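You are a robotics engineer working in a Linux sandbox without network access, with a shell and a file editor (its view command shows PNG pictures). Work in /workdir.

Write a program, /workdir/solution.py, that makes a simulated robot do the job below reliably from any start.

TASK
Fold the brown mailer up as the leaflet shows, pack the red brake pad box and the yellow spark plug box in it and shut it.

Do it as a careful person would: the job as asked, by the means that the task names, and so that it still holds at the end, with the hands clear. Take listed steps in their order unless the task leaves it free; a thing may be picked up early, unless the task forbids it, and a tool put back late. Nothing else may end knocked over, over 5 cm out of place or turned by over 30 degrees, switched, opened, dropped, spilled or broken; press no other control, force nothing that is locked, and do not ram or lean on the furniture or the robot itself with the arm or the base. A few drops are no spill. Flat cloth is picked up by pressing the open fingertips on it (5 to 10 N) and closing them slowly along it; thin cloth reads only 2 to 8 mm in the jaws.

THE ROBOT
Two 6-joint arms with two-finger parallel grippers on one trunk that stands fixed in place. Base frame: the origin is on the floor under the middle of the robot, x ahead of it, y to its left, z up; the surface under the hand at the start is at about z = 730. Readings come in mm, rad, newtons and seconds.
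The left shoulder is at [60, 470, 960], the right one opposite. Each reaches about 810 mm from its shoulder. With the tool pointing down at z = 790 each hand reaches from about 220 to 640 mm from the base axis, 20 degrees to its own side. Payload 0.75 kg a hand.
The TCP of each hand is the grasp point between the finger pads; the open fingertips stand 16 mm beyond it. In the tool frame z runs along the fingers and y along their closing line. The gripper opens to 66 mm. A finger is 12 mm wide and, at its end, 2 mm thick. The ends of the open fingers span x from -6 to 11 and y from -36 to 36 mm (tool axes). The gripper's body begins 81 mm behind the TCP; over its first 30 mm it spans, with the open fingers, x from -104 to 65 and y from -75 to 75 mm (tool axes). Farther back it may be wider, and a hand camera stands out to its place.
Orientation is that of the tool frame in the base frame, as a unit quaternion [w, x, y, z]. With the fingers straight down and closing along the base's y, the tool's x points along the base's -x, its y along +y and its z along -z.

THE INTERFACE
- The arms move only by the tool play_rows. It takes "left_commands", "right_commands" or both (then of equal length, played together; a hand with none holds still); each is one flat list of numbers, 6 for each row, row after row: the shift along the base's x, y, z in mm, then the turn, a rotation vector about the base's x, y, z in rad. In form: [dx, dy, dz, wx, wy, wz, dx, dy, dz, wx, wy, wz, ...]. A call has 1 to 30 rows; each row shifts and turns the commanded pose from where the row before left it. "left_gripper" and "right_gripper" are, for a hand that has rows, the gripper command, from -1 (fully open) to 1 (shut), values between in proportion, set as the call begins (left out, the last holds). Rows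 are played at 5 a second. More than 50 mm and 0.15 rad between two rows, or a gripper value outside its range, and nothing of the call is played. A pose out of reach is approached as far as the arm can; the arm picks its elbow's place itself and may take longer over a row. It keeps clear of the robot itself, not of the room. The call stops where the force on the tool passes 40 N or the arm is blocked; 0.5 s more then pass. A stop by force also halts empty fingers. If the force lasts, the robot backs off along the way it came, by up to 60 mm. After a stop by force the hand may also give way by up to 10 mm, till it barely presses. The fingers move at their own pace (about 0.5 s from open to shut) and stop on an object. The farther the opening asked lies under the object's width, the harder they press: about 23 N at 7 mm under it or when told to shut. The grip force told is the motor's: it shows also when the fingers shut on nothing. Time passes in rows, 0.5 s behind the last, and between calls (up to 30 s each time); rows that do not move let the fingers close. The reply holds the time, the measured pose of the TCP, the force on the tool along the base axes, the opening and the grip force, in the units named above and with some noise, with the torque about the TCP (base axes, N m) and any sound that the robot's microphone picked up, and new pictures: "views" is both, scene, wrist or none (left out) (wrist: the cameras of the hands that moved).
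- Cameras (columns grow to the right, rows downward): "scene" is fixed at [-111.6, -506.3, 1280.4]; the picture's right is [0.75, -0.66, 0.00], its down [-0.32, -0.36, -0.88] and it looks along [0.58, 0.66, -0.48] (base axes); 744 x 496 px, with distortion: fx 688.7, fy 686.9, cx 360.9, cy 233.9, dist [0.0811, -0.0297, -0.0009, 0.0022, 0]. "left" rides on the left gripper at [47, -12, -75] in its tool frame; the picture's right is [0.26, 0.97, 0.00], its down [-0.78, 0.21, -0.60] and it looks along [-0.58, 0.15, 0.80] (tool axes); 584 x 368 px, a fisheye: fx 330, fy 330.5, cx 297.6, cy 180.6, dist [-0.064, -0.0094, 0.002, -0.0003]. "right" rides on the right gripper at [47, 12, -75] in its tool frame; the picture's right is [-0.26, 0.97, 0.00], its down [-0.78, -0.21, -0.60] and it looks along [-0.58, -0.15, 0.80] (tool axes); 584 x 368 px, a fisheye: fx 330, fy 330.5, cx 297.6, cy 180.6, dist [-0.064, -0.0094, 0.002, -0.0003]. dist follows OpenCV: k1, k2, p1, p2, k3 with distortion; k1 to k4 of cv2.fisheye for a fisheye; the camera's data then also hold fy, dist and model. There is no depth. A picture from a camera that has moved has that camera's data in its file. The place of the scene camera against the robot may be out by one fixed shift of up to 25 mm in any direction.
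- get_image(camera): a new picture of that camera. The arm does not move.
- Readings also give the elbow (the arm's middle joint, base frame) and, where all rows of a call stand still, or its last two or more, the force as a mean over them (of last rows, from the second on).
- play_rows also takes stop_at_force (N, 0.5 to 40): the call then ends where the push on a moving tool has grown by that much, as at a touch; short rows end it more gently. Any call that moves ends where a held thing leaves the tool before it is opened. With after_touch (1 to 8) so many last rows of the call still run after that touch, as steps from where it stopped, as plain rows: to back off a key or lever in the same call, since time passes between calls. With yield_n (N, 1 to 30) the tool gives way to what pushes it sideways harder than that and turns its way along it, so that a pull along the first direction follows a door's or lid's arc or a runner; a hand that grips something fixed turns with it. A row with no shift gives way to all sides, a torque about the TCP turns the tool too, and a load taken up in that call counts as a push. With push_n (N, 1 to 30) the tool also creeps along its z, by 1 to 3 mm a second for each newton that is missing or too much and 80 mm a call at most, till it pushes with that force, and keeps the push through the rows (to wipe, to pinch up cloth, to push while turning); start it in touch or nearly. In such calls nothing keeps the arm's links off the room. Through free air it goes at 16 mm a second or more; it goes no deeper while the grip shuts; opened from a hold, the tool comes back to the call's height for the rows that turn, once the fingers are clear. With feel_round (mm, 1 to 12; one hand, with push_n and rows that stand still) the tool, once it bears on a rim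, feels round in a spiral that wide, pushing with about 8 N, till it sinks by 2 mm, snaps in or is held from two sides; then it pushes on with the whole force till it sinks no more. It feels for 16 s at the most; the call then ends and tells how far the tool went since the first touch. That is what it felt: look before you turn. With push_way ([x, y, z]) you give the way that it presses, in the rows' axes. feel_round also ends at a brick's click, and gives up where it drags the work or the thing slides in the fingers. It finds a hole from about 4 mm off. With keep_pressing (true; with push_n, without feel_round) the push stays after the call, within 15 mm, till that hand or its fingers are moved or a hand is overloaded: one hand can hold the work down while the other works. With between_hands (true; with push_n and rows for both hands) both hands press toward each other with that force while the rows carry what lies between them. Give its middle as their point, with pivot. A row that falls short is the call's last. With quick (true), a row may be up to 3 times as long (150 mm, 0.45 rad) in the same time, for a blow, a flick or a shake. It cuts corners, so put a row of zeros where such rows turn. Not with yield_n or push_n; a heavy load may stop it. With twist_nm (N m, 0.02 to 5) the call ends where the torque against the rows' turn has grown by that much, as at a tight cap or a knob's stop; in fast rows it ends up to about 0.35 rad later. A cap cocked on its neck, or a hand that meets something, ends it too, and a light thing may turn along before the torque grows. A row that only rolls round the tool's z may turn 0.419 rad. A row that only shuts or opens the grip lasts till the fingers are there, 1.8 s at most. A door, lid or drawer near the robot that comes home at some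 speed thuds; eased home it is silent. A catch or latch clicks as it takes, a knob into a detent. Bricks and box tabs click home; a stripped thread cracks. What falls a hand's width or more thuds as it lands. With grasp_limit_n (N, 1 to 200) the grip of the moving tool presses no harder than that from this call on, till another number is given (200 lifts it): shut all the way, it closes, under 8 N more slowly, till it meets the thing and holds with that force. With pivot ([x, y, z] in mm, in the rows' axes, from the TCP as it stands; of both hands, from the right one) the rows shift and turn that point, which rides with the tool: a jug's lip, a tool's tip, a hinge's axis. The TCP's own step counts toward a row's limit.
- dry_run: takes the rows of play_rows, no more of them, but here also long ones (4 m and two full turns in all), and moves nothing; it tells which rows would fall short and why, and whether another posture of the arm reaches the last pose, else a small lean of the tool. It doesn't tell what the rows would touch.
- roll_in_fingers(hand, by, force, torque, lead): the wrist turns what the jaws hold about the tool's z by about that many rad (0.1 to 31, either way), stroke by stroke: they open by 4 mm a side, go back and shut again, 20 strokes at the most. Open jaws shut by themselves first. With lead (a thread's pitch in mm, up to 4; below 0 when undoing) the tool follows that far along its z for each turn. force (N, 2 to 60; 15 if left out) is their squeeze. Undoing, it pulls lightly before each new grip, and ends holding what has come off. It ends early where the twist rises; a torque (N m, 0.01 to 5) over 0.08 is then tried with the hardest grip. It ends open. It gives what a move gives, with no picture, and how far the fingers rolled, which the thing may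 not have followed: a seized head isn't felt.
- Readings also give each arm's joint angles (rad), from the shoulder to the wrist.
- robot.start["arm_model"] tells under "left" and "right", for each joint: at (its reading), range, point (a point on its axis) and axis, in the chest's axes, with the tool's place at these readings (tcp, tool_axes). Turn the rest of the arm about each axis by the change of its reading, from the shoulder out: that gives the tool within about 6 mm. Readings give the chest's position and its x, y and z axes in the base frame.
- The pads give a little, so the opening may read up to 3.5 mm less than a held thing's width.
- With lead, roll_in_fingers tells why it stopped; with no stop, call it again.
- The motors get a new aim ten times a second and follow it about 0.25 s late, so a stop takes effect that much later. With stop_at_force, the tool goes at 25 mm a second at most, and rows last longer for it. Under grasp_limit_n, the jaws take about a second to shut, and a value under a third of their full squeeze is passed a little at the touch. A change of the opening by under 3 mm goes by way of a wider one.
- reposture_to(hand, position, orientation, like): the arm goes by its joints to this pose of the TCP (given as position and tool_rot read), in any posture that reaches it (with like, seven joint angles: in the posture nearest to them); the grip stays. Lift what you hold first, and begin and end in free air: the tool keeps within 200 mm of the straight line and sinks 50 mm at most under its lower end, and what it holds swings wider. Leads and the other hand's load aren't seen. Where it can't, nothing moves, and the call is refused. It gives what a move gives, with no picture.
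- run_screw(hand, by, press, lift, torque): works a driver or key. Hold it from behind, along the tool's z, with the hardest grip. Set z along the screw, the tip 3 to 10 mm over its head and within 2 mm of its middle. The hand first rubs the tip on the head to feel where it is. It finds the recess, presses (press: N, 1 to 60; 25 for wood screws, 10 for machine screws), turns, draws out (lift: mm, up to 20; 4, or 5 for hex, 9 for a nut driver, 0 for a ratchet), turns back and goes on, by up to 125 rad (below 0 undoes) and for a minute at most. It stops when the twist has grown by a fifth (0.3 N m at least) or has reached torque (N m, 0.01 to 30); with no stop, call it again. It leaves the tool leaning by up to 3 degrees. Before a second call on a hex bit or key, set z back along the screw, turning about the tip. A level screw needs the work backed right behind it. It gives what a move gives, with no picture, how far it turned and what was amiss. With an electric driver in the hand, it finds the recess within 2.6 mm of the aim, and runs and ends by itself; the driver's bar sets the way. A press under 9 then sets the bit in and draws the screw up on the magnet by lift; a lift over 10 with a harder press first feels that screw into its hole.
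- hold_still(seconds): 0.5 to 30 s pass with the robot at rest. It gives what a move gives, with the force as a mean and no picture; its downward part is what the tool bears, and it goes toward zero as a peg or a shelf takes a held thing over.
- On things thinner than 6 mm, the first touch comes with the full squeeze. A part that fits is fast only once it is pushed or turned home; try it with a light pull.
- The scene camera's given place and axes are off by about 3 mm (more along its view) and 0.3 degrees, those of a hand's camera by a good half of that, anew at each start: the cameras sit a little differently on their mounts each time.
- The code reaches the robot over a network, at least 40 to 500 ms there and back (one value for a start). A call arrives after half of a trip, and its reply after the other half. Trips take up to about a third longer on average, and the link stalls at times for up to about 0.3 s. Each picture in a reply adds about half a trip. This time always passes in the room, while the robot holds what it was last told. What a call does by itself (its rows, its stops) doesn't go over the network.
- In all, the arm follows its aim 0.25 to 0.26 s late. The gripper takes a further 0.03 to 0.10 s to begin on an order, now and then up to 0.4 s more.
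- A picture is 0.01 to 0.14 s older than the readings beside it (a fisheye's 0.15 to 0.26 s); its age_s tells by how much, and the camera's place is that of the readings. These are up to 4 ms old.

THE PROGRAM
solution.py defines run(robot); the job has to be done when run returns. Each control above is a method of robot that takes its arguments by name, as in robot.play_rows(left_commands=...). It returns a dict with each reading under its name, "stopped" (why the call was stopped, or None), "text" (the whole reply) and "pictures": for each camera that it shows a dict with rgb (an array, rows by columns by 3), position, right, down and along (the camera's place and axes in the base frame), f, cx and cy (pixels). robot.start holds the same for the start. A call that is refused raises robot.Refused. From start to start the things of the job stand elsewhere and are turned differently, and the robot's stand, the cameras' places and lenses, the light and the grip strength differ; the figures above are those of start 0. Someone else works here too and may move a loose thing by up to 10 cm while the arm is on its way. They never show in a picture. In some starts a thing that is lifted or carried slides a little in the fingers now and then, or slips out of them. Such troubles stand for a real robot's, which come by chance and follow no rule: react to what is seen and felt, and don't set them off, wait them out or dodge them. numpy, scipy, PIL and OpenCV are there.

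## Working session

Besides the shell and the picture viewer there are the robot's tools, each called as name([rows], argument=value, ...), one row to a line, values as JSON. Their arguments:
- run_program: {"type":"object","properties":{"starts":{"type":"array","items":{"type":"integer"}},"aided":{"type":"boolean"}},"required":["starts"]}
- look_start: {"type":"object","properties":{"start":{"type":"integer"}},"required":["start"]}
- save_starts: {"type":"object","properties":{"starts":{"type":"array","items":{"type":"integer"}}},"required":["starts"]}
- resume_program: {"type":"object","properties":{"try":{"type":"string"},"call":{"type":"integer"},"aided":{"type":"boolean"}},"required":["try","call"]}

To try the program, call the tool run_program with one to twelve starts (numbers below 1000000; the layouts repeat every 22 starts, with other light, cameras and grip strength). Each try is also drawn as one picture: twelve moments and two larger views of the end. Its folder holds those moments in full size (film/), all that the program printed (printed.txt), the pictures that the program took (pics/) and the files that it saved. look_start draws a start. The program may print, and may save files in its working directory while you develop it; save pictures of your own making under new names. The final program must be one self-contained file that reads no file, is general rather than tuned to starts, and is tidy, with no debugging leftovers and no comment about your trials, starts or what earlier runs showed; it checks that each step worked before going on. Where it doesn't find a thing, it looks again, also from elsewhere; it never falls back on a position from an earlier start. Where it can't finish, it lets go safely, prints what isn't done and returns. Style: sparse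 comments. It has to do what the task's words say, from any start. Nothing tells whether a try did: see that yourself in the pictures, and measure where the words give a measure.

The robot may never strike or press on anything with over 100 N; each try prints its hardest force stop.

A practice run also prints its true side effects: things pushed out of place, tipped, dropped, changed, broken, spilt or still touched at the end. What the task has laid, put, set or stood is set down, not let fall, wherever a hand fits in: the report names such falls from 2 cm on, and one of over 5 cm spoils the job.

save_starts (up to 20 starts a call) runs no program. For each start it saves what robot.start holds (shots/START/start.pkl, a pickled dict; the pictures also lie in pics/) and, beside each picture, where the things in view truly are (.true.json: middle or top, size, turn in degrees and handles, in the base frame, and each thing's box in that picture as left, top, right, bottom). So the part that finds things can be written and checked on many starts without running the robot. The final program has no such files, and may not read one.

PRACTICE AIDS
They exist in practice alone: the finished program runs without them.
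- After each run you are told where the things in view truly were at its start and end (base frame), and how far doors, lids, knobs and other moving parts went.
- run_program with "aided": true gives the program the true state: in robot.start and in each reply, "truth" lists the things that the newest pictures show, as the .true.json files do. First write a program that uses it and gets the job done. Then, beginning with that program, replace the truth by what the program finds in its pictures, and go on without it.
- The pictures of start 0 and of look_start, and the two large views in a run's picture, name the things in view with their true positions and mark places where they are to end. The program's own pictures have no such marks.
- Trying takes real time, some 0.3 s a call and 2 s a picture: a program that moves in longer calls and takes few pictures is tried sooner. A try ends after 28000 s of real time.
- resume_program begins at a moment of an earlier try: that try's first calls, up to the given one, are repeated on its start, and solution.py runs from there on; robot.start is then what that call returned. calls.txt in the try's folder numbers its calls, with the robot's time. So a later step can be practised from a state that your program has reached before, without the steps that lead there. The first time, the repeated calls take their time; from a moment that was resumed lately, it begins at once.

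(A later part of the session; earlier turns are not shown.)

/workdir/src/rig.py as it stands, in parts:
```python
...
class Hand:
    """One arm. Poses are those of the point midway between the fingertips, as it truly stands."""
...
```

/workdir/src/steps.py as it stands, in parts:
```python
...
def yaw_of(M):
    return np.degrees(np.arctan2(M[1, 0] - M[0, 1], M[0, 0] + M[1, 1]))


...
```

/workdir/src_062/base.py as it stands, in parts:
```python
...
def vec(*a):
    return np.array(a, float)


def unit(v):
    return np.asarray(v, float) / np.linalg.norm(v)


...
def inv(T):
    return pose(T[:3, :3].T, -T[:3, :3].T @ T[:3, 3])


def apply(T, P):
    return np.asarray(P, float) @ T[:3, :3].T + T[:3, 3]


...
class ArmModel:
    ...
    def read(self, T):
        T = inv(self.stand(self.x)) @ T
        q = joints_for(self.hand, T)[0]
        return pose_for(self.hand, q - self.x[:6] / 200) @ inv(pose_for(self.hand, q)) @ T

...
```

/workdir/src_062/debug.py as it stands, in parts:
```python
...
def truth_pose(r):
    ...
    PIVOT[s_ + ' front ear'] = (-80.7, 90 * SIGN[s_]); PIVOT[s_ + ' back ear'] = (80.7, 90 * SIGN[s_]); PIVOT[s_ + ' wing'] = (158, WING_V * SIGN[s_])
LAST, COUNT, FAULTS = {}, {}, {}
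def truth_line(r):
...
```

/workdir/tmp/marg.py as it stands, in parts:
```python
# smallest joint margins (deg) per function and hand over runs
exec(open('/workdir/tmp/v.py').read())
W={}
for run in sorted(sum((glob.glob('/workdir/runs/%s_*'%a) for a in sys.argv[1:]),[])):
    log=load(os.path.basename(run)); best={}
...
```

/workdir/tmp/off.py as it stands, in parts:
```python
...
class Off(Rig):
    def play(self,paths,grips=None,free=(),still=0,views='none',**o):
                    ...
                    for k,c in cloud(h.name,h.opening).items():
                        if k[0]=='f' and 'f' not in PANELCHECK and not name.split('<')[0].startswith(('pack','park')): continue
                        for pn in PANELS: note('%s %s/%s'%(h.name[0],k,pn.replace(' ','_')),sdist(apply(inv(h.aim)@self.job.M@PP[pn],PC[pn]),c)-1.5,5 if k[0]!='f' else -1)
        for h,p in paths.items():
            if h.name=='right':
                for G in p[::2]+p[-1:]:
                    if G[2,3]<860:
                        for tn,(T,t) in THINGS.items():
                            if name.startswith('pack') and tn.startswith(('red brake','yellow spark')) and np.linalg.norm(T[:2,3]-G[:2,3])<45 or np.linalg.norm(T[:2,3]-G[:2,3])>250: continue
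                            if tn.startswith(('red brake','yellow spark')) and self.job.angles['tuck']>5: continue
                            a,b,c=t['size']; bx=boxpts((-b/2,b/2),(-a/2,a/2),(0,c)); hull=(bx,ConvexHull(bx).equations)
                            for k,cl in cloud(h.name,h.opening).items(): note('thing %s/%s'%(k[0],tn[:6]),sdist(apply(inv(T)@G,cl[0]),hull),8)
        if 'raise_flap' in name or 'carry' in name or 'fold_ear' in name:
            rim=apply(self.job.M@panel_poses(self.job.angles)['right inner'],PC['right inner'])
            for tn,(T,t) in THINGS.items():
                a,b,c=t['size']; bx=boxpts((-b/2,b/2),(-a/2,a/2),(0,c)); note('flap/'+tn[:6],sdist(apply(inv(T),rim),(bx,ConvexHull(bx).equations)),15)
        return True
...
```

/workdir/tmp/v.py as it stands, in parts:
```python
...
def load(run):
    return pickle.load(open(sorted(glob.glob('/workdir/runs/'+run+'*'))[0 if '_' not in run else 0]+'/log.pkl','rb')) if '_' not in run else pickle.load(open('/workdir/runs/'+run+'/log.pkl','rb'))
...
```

```bash
cd /workdir && cat tmp/v.py | head -20; cat > tmp/items.py <<'E'
exec(open('/workdir/tmp/v.py').read())
src=open('/workdir/src/debug.py').read(); exec(src[src.index('SHORT ='):src.index('LAST, COUNT')])
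for run in sorted(sum((glob.glob('/workdir/runs/%s_*'%a) for a in sys.argv[1:]),[])):
    log=load(os.path.basename(run)); last={}; out={'red b':[],'yello':[]}
    for i,r in enumerate(log):
        if not r or 'where' not in r or i<190: continue
        T={t['name'][:5]:t for t in r.get('truth',[]) if t['name'].startswith(('red brake','yellow spark'))}
        if not T: continue
        M=truth_pose(r)
        if M is None: continue
        for k,t in T.items():
            p=apply(inv(M),t['centre'])
            if abs(p[1])<90 and abs(p[0])<55 and p[2]<16:
                x=vec(p[0],p[1],(t['yaw']+90-yaw_of(M)+45)%90-45)
                if k not in last or abs(x-last[k]).max()>2.5: last[k]=x; out[k].append('%s(%d,%d,%d)'%(r['where'][:4],*x.round()))
    print(run[-3:],'R',*out['red b'],' Y',*out['yello'])
E
python3 tmp/items.py 062 063 | cut -c1-200
```

```text
import sys,os,time; sys.path.insert(0,'/workdir'); os.chdir('/workdir/tmp')
exec(open('/workdir/solution.py').read())
from dev import start,truth
def layout(s):
    m=truth(s)['brown mailer']; return flat(*m['centre'][:2],m['yaw']+90)
def draw(shot,M,angles,z=1.5,classes=False):
    im=shot.lens['rgb'][:,:,::-1].copy(); im=(255*(im/255.)**.8).astype(np.uint8)
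    if classes: im[shot.card]=(0,140,255); im[shot.clear]=(255,255,255); im[shot.table]=(0,160,0)
    im=cv2.resize(im,None,fx=z,fy=z,interpolation=cv2.INTER_CUBIC)
    if M is not None:
        e=shot.edges(M,angles,3); r=shot.misses(e,M,angles)
        for P in contours(angles,3): cv2.polylines(im,[((shot.project(apply(M,P))+.5)*z*16-8).astype(np.int32)],True,(255,128,0),1,cv2.LINE_AA,4)
        for p,x in zip(e.pixels,r): cv2.circle(im,tuple(((p+.5)*z).astype(int)),1,(0,255,0) if abs(x)<1.2 else (0,0,255),-1)
    return im
def sheet(ims,cols):
    ims=ims+[np.zeros_like(ims[0])]*(-len(ims)%cols); cv2.imwrite('/workdir/tmp/a.png',np.vstack([np.hstack(ims[i:i+cols]) for i in range(0,len(ims),cols)]))
def xyt(M): return vec(M[0,3],M[1,3],np.degrees(np.arctan2(M[1,0],M[0,0])))
import glob
def load(run):
    return pickle.load(open(sorted(glob.glob('/workdir/runs/'+run+'*'))[0 if '_' not in run else 0]+'/log.pkl','rb')) if '_' not in run else pickle.load(open('/workdir/runs/'+run+'/log.pkl','rb'))
133 R pack(2,-41,0) pack(6,-41,0) let_(9,-40,0) shut(6,-41,0)  Y pack(-2,28,1) hold(-2,25,0) shut(-2,28,1) shut(-5,28,1) shut(-8,27,1)
134 R  Y
138 R pack(6,-39,0) pack(10,-38,3) hold(10,-40,5) shut(6,-40,4)  Y pack(-4,30,0) with(-6,30,0) shut(-9,30,1) with(-12,30,1)
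139 R pack(5,-41,7) pack(8,-39,7)  Y pack(-2,27,-1) shut(-4,29,-2)
142 R pack(5,-42,0) pack(8,-41,1) fold(8,-39,0) crea(10,-39,0)  Y pack(-4,29,1)
144 R pack(5,-39,1) pack(9,-39,1) shut(6,-41,1)  Y pack(0,32,1) shut(-2,31,0) look(-5,31,1)
145 R pack(3,-40,1) pack(8,-40,2)  Y pack(-2,27,2)
147 R pack(3,-41,1) shut(0,-42,0) look(-2,-42,1)  Y pack(-4,29,0) fold(-5,26,0) shut(-8,28,0) shut(-12,28,2) shut(-14,27,3)
148 R  Y
149 R pack(3,-38,0) pack(6,-38,1)  Y pack(-3,29,0)
150 R pack(2,-41,0) pack(5,-41,1)  Y pack(-3,29,2)
153 R pack(4,-39,-2) shut(1,-39,-3) with(-1,-39,-2)  Y fold(-2,29,-4) shut(-7,30,-3) shut(-11,29,-2) shut(-14,30,0)
154 R pack(1,-41,0)  Y pack(-7,33,-1)
155 R pack(3,-40,0)  Y pack(-7,39,-1) shut(-10,39,-2)
156 R pack(2,-38,-6) pack(7,-38,-4) let_(10,-40,-4)  Y pack(0,30,-2) crea(2,28,-2)
157 R pack(2,-39,-2) pack(5,-39,-2)  Y pack(-2,28,-1)
159 R pack(4,-39,-1) fold(1,-39,-1) shut(4,-40,-1)  Y pack(-7,35,-2)
161 R pack(3,-41,-4) pack(8,-41,-3) crea(9,-38,-3)  Y pack(-3,30,0)
162 R pack(5,-40,0) pack(8,-39,1)  Y pack(-2,28,0)
164 R pack(-2,-42,0) shut(-1,-45,0)  Y pack(-5,36,-3)
166 R pack(1,-43,-1)  Y pack(-5,36,-2)
167 R  Y
168 R pack(4,-37,1) pack(3,-40,3) pack(6,-40,3)  Y pack(-3,28,-1)
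173 R pack(4,-40,0) pack(8,-41,1)  Y pack(-2,31,1)
```

```bash
cd /workdir && cat > tmp/items2.py <<'E'
exec(open('/workdir/tmp/v.py').read())
src=open('/workdir/src/debug.py').read(); exec(src[src.index('SHORT ='):src.index('LAST, COUNT')])
print('per pack call: yellow centre along its length relative to fingertips (tool x, horizontal) / v of tips / v of box')
for run in sorted(sum((glob.glob('/workdir/runs/%s_*'%a) for a in sys.argv[1:]),[])):
    log=load(os.path.basename(run)); out=[]; G=log[-1]['G']
    idx=[i for i,r in enumerate(log) if r and r.get('where')=='pack']
    if not idx: continue
    idx=[i for i in idx if i>idx[-1]-10]; Y=None; M=None
    for i in range(idx[0]-8,idx[-1]+1):
        r=log[i]
        for t in r.get('truth',[]):
            if t['name'].startswith('yellow spark'): Y=t; age=i
        m=truth_pose(r); M=G@m if m is not None else M
        if i not in idx[1:] : continue
        h=Hand('right',r); h.model.x=log[-1]['x']['right']; T=h.now; c=apply(G,Y['centre']); x=unit(T[:3,0]*(1,1,0))
        aim=r['hands']['right']['aim']
        out.append(('%+.0f'%((c-T[:3,3])@x) if age==i else '?')+('(%.0f/%.0f z%.0f t%.0f)'%(apply(inv(M),T[:3,3])[1],apply(inv(M),aim[:3,3])[1],T[2,3]-730,Y['tilt']) if i in idx[5:8] else ''))
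    print(run[-3:],*out)
E
python3 tmp/items2.py 062 063 | cut -c1-200
```

```text
per pack call: yellow centre along its length relative to fingertips (tool x, horizontal) / v of tips / v of box
133 -1 -2 -2 -4 -3(29/33 z107 t13) -3(36/33 z21 t12) -2(30/28 z17 t12) -0 -6
138 +0 -0 +0 -0 -0(33/33 z20 t12) +0(30/27 z18 t12) +1(30/28 z17 t0) -6
139 +1 -1 -1 -2 -1(32/32 z113 t12) -1(32/32 z19 t11) -1(29/26 z15 t12) -0 -6
142 -0 +1 +1 +2 +1(35/32 z21 t12) +1(28/27 z15 t12) +2(27/28 z14 t0) -5
144 +2 +2 +1 +1 +1(33/34 z113 t11) +1(36/34 z19 t12) +1(31/29 z15 t12) +2 -5
145 -0 -0 +0 -1 -0(33/33 z112 t10) -1(32/33 z20 t10) -1(28/27 z13 t9) +0 -8
147 +4 -1 -0 -0 -1(28/33 z105 t12) -1(37/33 z25 t12) -0(29/27 z16 t11) +1 -2
149 +1 -1 -1 +0 +0(35/33 z114 t12) -1(32/33 z18 t12) -1(29/27 z14 t12) +0 -7
150 -3 -1 -1 -0 -1(33/33 z108 t16) -1(34/34 z22 t15) -1(30/27 z15 t15) -1 -7
153 +1 +2 +2 +2 +1(27/23 z26 t17) +0(27/21 z25 t19) +5(22/21 z20 t15) +3
154 -2 -1 -2 -2 -2(30/33 z110 t9) -2(35/33 z21 t10) -2(34/28 z20 t10) -0 -4
155 +0 +2 +1 +1 +3(29/33 z109 t11) +4(36/33 z22 t12) +3(34/29 z19 t12) +4 -0
156 -5 +2 +1 +5 +2(25/32 z103 t12) +1(33/33 z19 t12) +2(28/27 z12 t12) +2 -6
157 +2 -0 +1 -0 -0(35/33 z22 t12) -0(28/27 z13 t12) +0(28/27 z14 t0) -7
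159 -1 -2 -1 -1 -0(34/33 z20 t11) -0(35/27 z19 t12) +1(35/28 z20 t0) -3
161 -2 +0 +0 -0 -0(37/33 z113 t12) -0(31/33 z20 t12) -0(30/27 z15 t12) +1 -5
162 -1 -1 -1 -1 -1(33/33 z113 t12) -1(31/33 z20 t11) -1(28/27 z14 t12) +1 -7
164 +1 +2 +2 +2 +2(35/32 z23 t13) +1(35/32 z16 t12) +3(33/32 z16 t0) -3
166 +1 +1 +1 +0 +1(34/33 z110 t12) +1(33/33 z21 t12) +0(35/28 z21 t12) +1 -3
168 -1 -0 -1 -1 +0(31/32 z111 t12) -1(35/32 z20 t12) +0(29/27 z14 t12) +1 -5
173 -1 +0 +0 +1 +2(34/33 z21 t12) +2(28/27 z14 t12) +2(29/27 z14 t0) -3
```

```bash
cd /workdir && ls src && wc -l src/*.py && cat mk.sh && cat src/base.py src/rig.py src/mailer.py
```

```text
base.py
debug.py
exp.py
exp_cal.py
mailer.py
rig.py
rig0.py
rig1.py
steps.py
steps_crack.py
vision.py
  142 src/base.py
  119 src/debug.py
   21 src/exp.py
   32 src/exp_cal.py
   43 src/mailer.py
  184 src/rig.py
   33 src/rig0.py
   75 src/rig1.py
  646 src/steps.py
  165 src/steps_crack.py
  253 src/vision.py
 1713 total
cd /workdir; cat src/base.py src/rig.py src/mailer.py src/vision.py src/debug.py src/steps.py src/exp.py > solution.py
import re
from collections import namedtuple
from contextlib import suppress
from functools import partial
from itertools import product

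import cv2
import numpy as np
from scipy.ndimage import map_coordinates
from scipy.optimize import least_squares
from scipy.spatial.transform import Rotation as Rot

HANDS = ('left', 'right')
SIGN = {'left': 1, 'right': -1}
EX, EY, EZ = np.eye(3)


def vec(*a):
    return np.array(a, float)


def unit(v):
    return np.asarray(v, float) / np.linalg.norm(v)


def rot(v):
    return Rot.from_rotvec(v).as_matrix()


def rotvec(R):
    return Rot.from_matrix(R).as_rotvec()


def pose(R, p):
    T = np.eye(4)
    T[:3, :3], T[:3, 3] = R, p
    return T


def inv(T):
    return pose(T[:3, :3].T, -T[:3, :3].T @ T[:3, 3])


def apply(T, P):
    return np.asarray(P, float) @ T[:3, :3].T + T[:3, 3]


def axes(z, x):
    """Tool orientation with the fingers along z and the camera side nearest to x."""
    z = unit(z)
    x = unit(x - np.dot(x, z) * z)
    return np.stack([x, np.cross(z, x), z], 1)


def blend(A, B, t):
    return pose(rot(t * rotvec(B[:3, :3] @ A[:3, :3].T)) @ A[:3, :3], A[:3, 3] + t * (B[:3, 3] - A[:3, 3]))


def read_pose(reply, hand):
    w, x, y, z = reply[hand + '_tool_rot']
    return pose(Rot.from_quat([x, y, z, w]).as_matrix(), reply[hand + '_position'])


UPPER, FORE, TOOL, BEND = 305.9, 300.0, 199.7, 0.1974
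LIMITS = vec((-3.05, 3.05), (-1.81, 1.22), (0.035, 3.1), (-3.05, 3.05), (-1.83, 2.19), (-3.05, 3.05))


def shoulder(hand):
    return vec(60, 470 * SIGN[hand], 960)


def joints_for(hand, T):
    """Joint angles for a tool pose and the reach that is left over (mm)."""
    s = SIGN[hand]
    w = T[:3, 3] - TOOL * T[:3, 2] - shoulder(hand)
    az, r, d = np.arctan2(w[1], w[0]), np.hypot(w[0], w[1]), np.linalg.norm(w)
    spare = UPPER + FORE - d
    d = min(d, UPPER + FORE - 1e-3)
    up = np.arctan2(r, w[2]) - np.arccos(np.clip((UPPER ** 2 + d * d - FORE ** 2) / (2 * UPPER * d), -1, 1))
    fore = np.arctan2(r - UPPER * np.sin(up), w[2] - UPPER * np.cos(up)) % (2 * np.pi)
    L = (rot(az * EZ) @ rot(fore * EY)).T @ T[:3, :3]
    a, b, c = Rot.from_matrix(L).as_euler('ZYZ')
    return vec(-s * az, up - BEND, fore - up + BEND, -s * a, b, -s * c), spare


def pose_for(hand, q):
    s = SIGN[hand]
    Rz, up, fore = rot(-s * q[0] * EZ), q[1] + BEND, q[1] + q[2]
    wrist = shoulder(hand) + Rz @ vec(UPPER * np.sin(up) + FORE * np.sin(fore), 0, UPPER * np.cos(up) + FORE * np.cos(fore))
    R = Rz @ Rot.from_euler('YZY', (fore, -s * q[3], q[4])).as_matrix() @ rot(-s * q[5] * EZ)
    return pose(R, wrist + TOOL * R[:, 2])


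def jacobian(hand, q, point):
    """How a point that rides with the tool moves with each joint (mm per rad)."""
    s = SIGN[hand]
    Rz, root = rot(-s * q[0] * EZ), shoulder(hand)
    elbow = root + UPPER * Rz @ rot((q[1] + BEND) * EY) @ EZ
    fore = Rz @ rot((q[1] + q[2]) * EY) @ EZ
    wrist, bend = elbow + FORE * fore, rot(-s * q[3] * fore) @ Rz @ EY
    ways = (-s * EZ, Rz @ EY, Rz @ EY, -s * fore, bend, -s * rot(q[4] * bend) @ fore)
    return np.cross(ways, point - np.array([root, root, elbow, wrist, wrist, wrist])).T


def twist(x):
    """A small pose from a shift (mm) and a turn (in mm at a 200 mm lever)."""
    return pose(rot(np.asarray(x[3:6]) / 200), x[:3])


def planar(x):
    """A shift (mm) and a turn (degrees) on the table."""
    return pose(rot(np.radians(x[2]) * EZ), (x[0], x[1], 0))


def untwist(T):
    return np.r_[T[:3, 3], 200 * rotvec(T[:3, :3])]


class ArmModel:
    """Maps the pose that an arm reads to where its tool truly is: joint offsets, stand and camera mount."""
    PRIOR = np.r_[[6] * 6, 3, 3, 3, 1.5, 1.5, 1.5, 2, 2, 2, 0.7, 0.7, 0.7]
    CENTRE = pose(np.eye(3), (330, 0, 780))

    def __init__(self, hand):
        self.hand, self.x = hand, np.zeros(18)

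    def stand(self, x):
        return self.CENTRE @ twist(x[6:12]) @ inv(self.CENTRE)

    def true(self, T, x=None):
        x = self.x if x is None else x
        q = joints_for(self.hand, T)[0]
        return self.stand(x) @ pose_for(self.hand, q + x[:6] / 200) @ inv(pose_for(self.hand, q)) @ T

    def read(self, T):
        T = inv(self.stand(self.x)) @ T
        q = joints_for(self.hand, T)[0]
        return pose_for(self.hand, q - self.x[:6] / 200) @ inv(pose_for(self.hand, q)) @ T

    def camera(self, T, C, x=None):
        x = self.x if x is None else x
        return self.true(T, x) @ inv(T) @ C @ twist(x[12:])


TIP = pose(np.eye(3), (2.5, 0, 16))
PLAY = vec(2.8, 11.5, 6.5, 3.2, 3.1, 3.3) / 1000
GIVE = vec(0, 3.3, 1.0, 0, 10, 0) / 1000
STIFF = vec(43, 265, 227, 10, 37, 10.4) * 1000


def sag(hand, q):
    """How far gravity pulls each joint from its aim."""
    elbow = UPPER * np.sin(q[1] + BEND)
    fore = FORE * np.sin(q[1] + q[2])
    out = 80 * (np.sin(q[1] + q[2]) * np.cos(q[4]) + np.cos(q[1] + q[2]) * np.sin(q[4]) * np.cos(q[3]))
    wrist = 80 * (np.cos(q[1] + q[2]) * np.sin(q[4]) + np.sin(q[1] + q[2]) * np.cos(q[4]) * np.cos(q[3]))
    return GIVE * 9.81e-3 * vec(0, 2.1 * elbow + 1.3 * fore + 0.9 * out, 1.3 * fore + 0.9 * out, 0, 0.9 * wrist, 0)


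class Hand:
    """One arm. Poses are those of the point midway between the fingertips, as it truly stands."""

    def __init__(self, name, reply):
        self.name, self.sign, self.model = name, SIGN[name], ArmModel(name)
        self.slack, self.grip, self.green = np.zeros(6), -1.0, (-0.18, -0.2, 90)
        self.take(reply)
        self.cmd = self.drive(self.reading)
        self.aim, self.goal, self.anchor = self.now, self.reading, self.reading

    def take(self, reply):
        self.reading = read_pose(reply, self.name)
        self.opening = reply[self.name + '_opening']
        self.holding = self.grip == 1 and self.opening > 1 and reply[self.name + '_gripper_force'] > 5

    @property
    def now(self):
        return self.model.true(self.reading) @ TIP

    def drive(self, T):
        q = joints_for(self.name, T)[0]
        return pose_for(self.name, q + PLAY * self.slack - sag(self.name, q)) @ inv(pose_for(self.name, q)) @ T

    def row(self, G):
        T = self.model.read(G @ inv(TIP))
        step = joints_for(self.name, T)[0] - joints_for(self.name, self.goal)[0]
        self.slack = np.clip(self.slack + step / 0.0012, -1, 1)
        A, B = self.cmd, self.drive(T)
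        self.cmd = line(A, B, 49, 0.148)[0]
        self.aim, self.goal = G, T
        return np.r_[self.cmd[:3, 3] - A[:3, 3], rotvec(self.cmd[:3, :3] @ A[:3, :3].T)]

    def pressing(self, G, force):
        """The aim that makes the soft joints press with this force when the tips stand at G."""
        q = joints_for(self.name, self.model.read(G @ inv(TIP)))[0]
        T = pose_for(self.name, q)
        give = jacobian(self.name, q, (T @ TIP)[:3, 3]).T @ force / STIFF
        return G @ inv(T @ TIP) @ pose_for(self.name, q + give) @ TIP

    def trim(self):
        """In free air, what is left between aim and reading is an error in the tracked command."""
        self.cmd = self.drive(self.reading)
        self.goal = self.reading

    def settle(self):
        self.slack[:] = 0
        self.trim()
        self.aim = self.now


def line(A, B, step=30, turn=0.11):
    n = max(np.linalg.norm(B[:3, 3] - A[:3, 3]) / step, np.linalg.norm(rotvec(B[:3, :3] @ A[:3, :3].T)) / turn)
    n = max(1, int(np.ceil(n - 1e-6)))
    return [blend(A, B, (i + 1) / n) for i in range(n)]


def swing(hand, A, B, step=40, turn=0.13):
    """A straight path on which the tool turns the way that its wrist can follow."""
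    a, b = (joints_for(hand.name, T @ inv(TIP))[0] for T in (A, B))
    at = lambda t: pose(pose_for(hand.name, a + t * (b - a))[:3, :3], A[:3, 3] + t * (B[:3, 3] - A[:3, 3]))
    rough = [at(t)[:3, :3] for t in np.linspace(0, 1, 7)]
    n = 1 + int(max(np.linalg.norm(B[:3, 3] - A[:3, 3]) / step, *(6 * np.linalg.norm(rotvec(Q @ P.T)) / turn for P, Q in zip(rough, rough[1:]))))
    return [at(i / n) for i in range(1, n)] + [B]


def swings(hand, points):
    return [T for A, B in zip([hand.aim, *points], points) for T in swing(hand, A, B)]


# The gripper as boxes round the fingertips' frame: tips, fingers, rail, the two cameras, motor.
BODY = vec(((-14, -42, -45), (14, 42, 0)), ((-32, -56, -91), (23, 56, -45)), ((-41, -75, -121), (26, 75, -91)),
           ((25, -29, -116), (63, 29, -88)), ((-123, -23, -156), (-32, 23, -111)), ((-35, -36, -250), (30, 36, -121)))
CORNERS = np.array([corner for box in BODY for corner in product(*box.T)])


def crowding(hand, path, obstacles):
    """How far a path falls short of room toward obstacle points, the robot's base, the leaflet and the arm's limits."""
    short = 0
    for T in path:
        q, spare = joints_for(hand.name, T @ inv(TIP))
        P, (x, _, z) = apply(inv(T), obstacles)[:, None], apply(T, CORNERS).T
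        gap = np.linalg.norm(np.maximum(0, np.maximum(BODY[:, 0] - P, P - BODY[:, 1])), axis=2).min()
        rooms = vec(gap, spare - 15, np.maximum(x - 179, z - 838).min(), (435 + z / 4 - x).min(), 100 * np.minimum(q - LIMITS[:, 0], LIMITS[:, 1] - q).min(), 60 * q[4])
        short += (np.maximum(0, 18 - rooms) ** 2).sum()
    return short


def through(A, points, step=30, turn=0.11):
    path = []
    for B in points:
        path += line(A, B, step, turn)
        A = B
    return path


def moved(T, d):
    return pose(T[:3, :3], T[:3, 3] + d)


class Trouble(Exception):
    pass


class Rig:
    def __init__(self, robot):
        self.robot, self.reply, self.clicks = robot, robot.start, 0
        self.left, self.right = self.hands = [Hand(h, robot.start) for h in HANDS]

    def play(self, paths, grips=None, free=(), still=0, views='none', **options):
        """Plays the paths together. Hands named in free end clear of everything."""
        n = max(len(p) for p in paths.values()) + still
        rest = {hand: path + path[-1:] * (n - len(path)) for hand, path in paths.items()}
        for hand, grip in (grips or {}).items():
            hand.grip = grip
        while n:
            args, aims, played = {}, {hand: [hand.aim] * n for hand in self.hands}, min(n, 30)
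            for hand, path in rest.items():
                args[hand.name + '_commands'] = [float(x) for G in path[:30] for x in hand.row(G)]
                args[hand.name + '_gripper'] = float(hand.grip)
            self.call(self.robot.play_rows, rest, **args, views=views if n <= 30 else 'none', **options)
            if self.reply['stopped']:
                rest, played = {**aims, **rest}, min(n - 1, int(re.search(r'\d+', self.reply['stopped']).group()))
            n -= played
            rest = {hand: path[played:] for hand, path in rest.items()}
        for hand in free:
            if np.linalg.norm((hand.now - hand.aim)[:3, 3]) > 14:
                raise Trouble('the %s hand is held up' % hand.name)
            hand.trim()

    def call(self, control, moving=(), **args):
        """Uses a control of the robot. Card that merely leaves open jaws is no trouble; other stops and a lost hold are."""
        held = {hand: hand.opening for hand in self.hands if hand.holding and hand.grip == 1}
        try:
            self.reply = control(**args)
            stop = self.reply['stopped']
            short = any('out of reach' in key for key in self.reply)
        except self.robot.Refused as refusal:
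            stop, short = str(refusal), False
        self.clicks += 'click' in str(self.reply.get('heard'))
        for hand in self.hands:
            hand.take(self.reply)
            if stop or short and hand in moving:
                hand.settle()
            if hand in moving:
                hand.anchor = hand.reading
        self.noted(moving)
        if short or stop and 'left the tool' not in stop:
            raise Trouble(stop or 'out of reach')
        for hand, width in held.items():
            if hand.opening < max(1, width / 2 - 2) or np.linalg.norm((hand.reading - hand.anchor)[:3, 3]) > 11:
                raise Trouble('the %s hand has lost its hold' % hand.name)

    def relax(self):
        """Takes all push off the arms."""
        with suppress(Trouble):
            self.play({hand: line(hand.aim, hand.now, 8) for hand in self.hands})
        for hand in self.hands:
            hand.settle()

    def wait(self, seconds):
        self.call(self.robot.hold_still, seconds=seconds)

    def noted(self, paths):
        pass

    def go(self, hand, *points, step=30, turn=0.11, grip=None, free=False, **options):
        return self.play({hand: through(hand.aim, points, step, turn)}, None if grip is None else {hand: grip}, [hand] * free, **options)


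TABLE, CARD = 730, 3.0
WALL_U, EAR_V, SIDE_V, TOP_V, INNER_V, LID_U, WING_V, TUCK_U = 51.5, 90, 93.4, 151.5, 158, 109.5, 81.3, 209.1


def mirrored(half):
    return half + [(u, -v) for u, v in half[::-1]]


def make_panels():
    """name: (parent, point on the crease, way from the crease across the panel, outline in the flat blank)."""
    ear = [(54, 90), (54, 133), (58, 137), (92, 137), (107, 111), (107.5, 90)]
    panels = {
        'floor': (None, None, None, mirrored([(-WALL_U, SIDE_V), (WALL_U, SIDE_V)])),
        'front': ('floor', (-WALL_U, 0), (-1, 0), mirrored([(-100, 3), (-103, 8), (-LID_U, 10), (-LID_U, EAR_V), (-WALL_U, EAR_V)])),
        'back': ('floor', (WALL_U, 0), (1, 0), mirrored([(WALL_U, EAR_V), (LID_U, EAR_V)])),
        'lid': ('back', (LID_U, 0), (1, 0), mirrored([(LID_U, 82.5), (TUCK_U, 82.5)])),
        'tuck': ('lid', (TUCK_U, 0), (1, 0), mirrored([(TUCK_U, 77.5), (244, 77.5), (253, 75), (259.5, 68.5), (262, 59.5)]))}
    for side, s in SIGN.items():
        for name, parent, v, outline in (
                ('front ear', 'front', EAR_V, [(-u, v) for u, v in ear[::-1]]),
                ('back ear', 'back', EAR_V, ear),
                ('outer', 'floor', SIDE_V, [(-52, SIDE_V), (-52, TOP_V), (52, TOP_V), (52, SIDE_V)]),
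                ('top', side + ' outer', TOP_V, [(-49, TOP_V), (-48.5, INNER_V), (48.5, INNER_V), (49, TOP_V)]),
                ('inner', side + ' top', INNER_V, [(-48.5, INNER_V), (-46, 214.5), (-9, 214.5), (-8, 217.5), (8, 217.5), (9, 214.5), (46, 214.5), (48.5, INNER_V)]),
                ('wing', 'lid', WING_V, [(112, WING_V), (112, 88), (116, 99), (124, 110), (138, 122), (155, 131.5), (185.5, 131.5), (203.4, WING_V)])):
            panels[side + ' ' + name] = (parent, (0, s * v), (0, s), [(a, s * b) for a, b in outline[::s]])
    return panels


PANELS = make_panels()
CREASES = list(PANELS)[1:]


def panel_poses(angles):
    """Takes points of the flat blank to the floor's frame, for crease angles in degrees."""
    poses = {'floor': np.eye(4)}
    for name in CREASES:
        parent, point, way, _ = PANELS[name]
        R, p = rot(np.radians(angles.get(name, 0)) * vec(way[1], -way[0], 0)), vec(*point, CARD / 2)
        poses[name] = poses[parent] @ pose(R, p - R @ p)
    return poses
```

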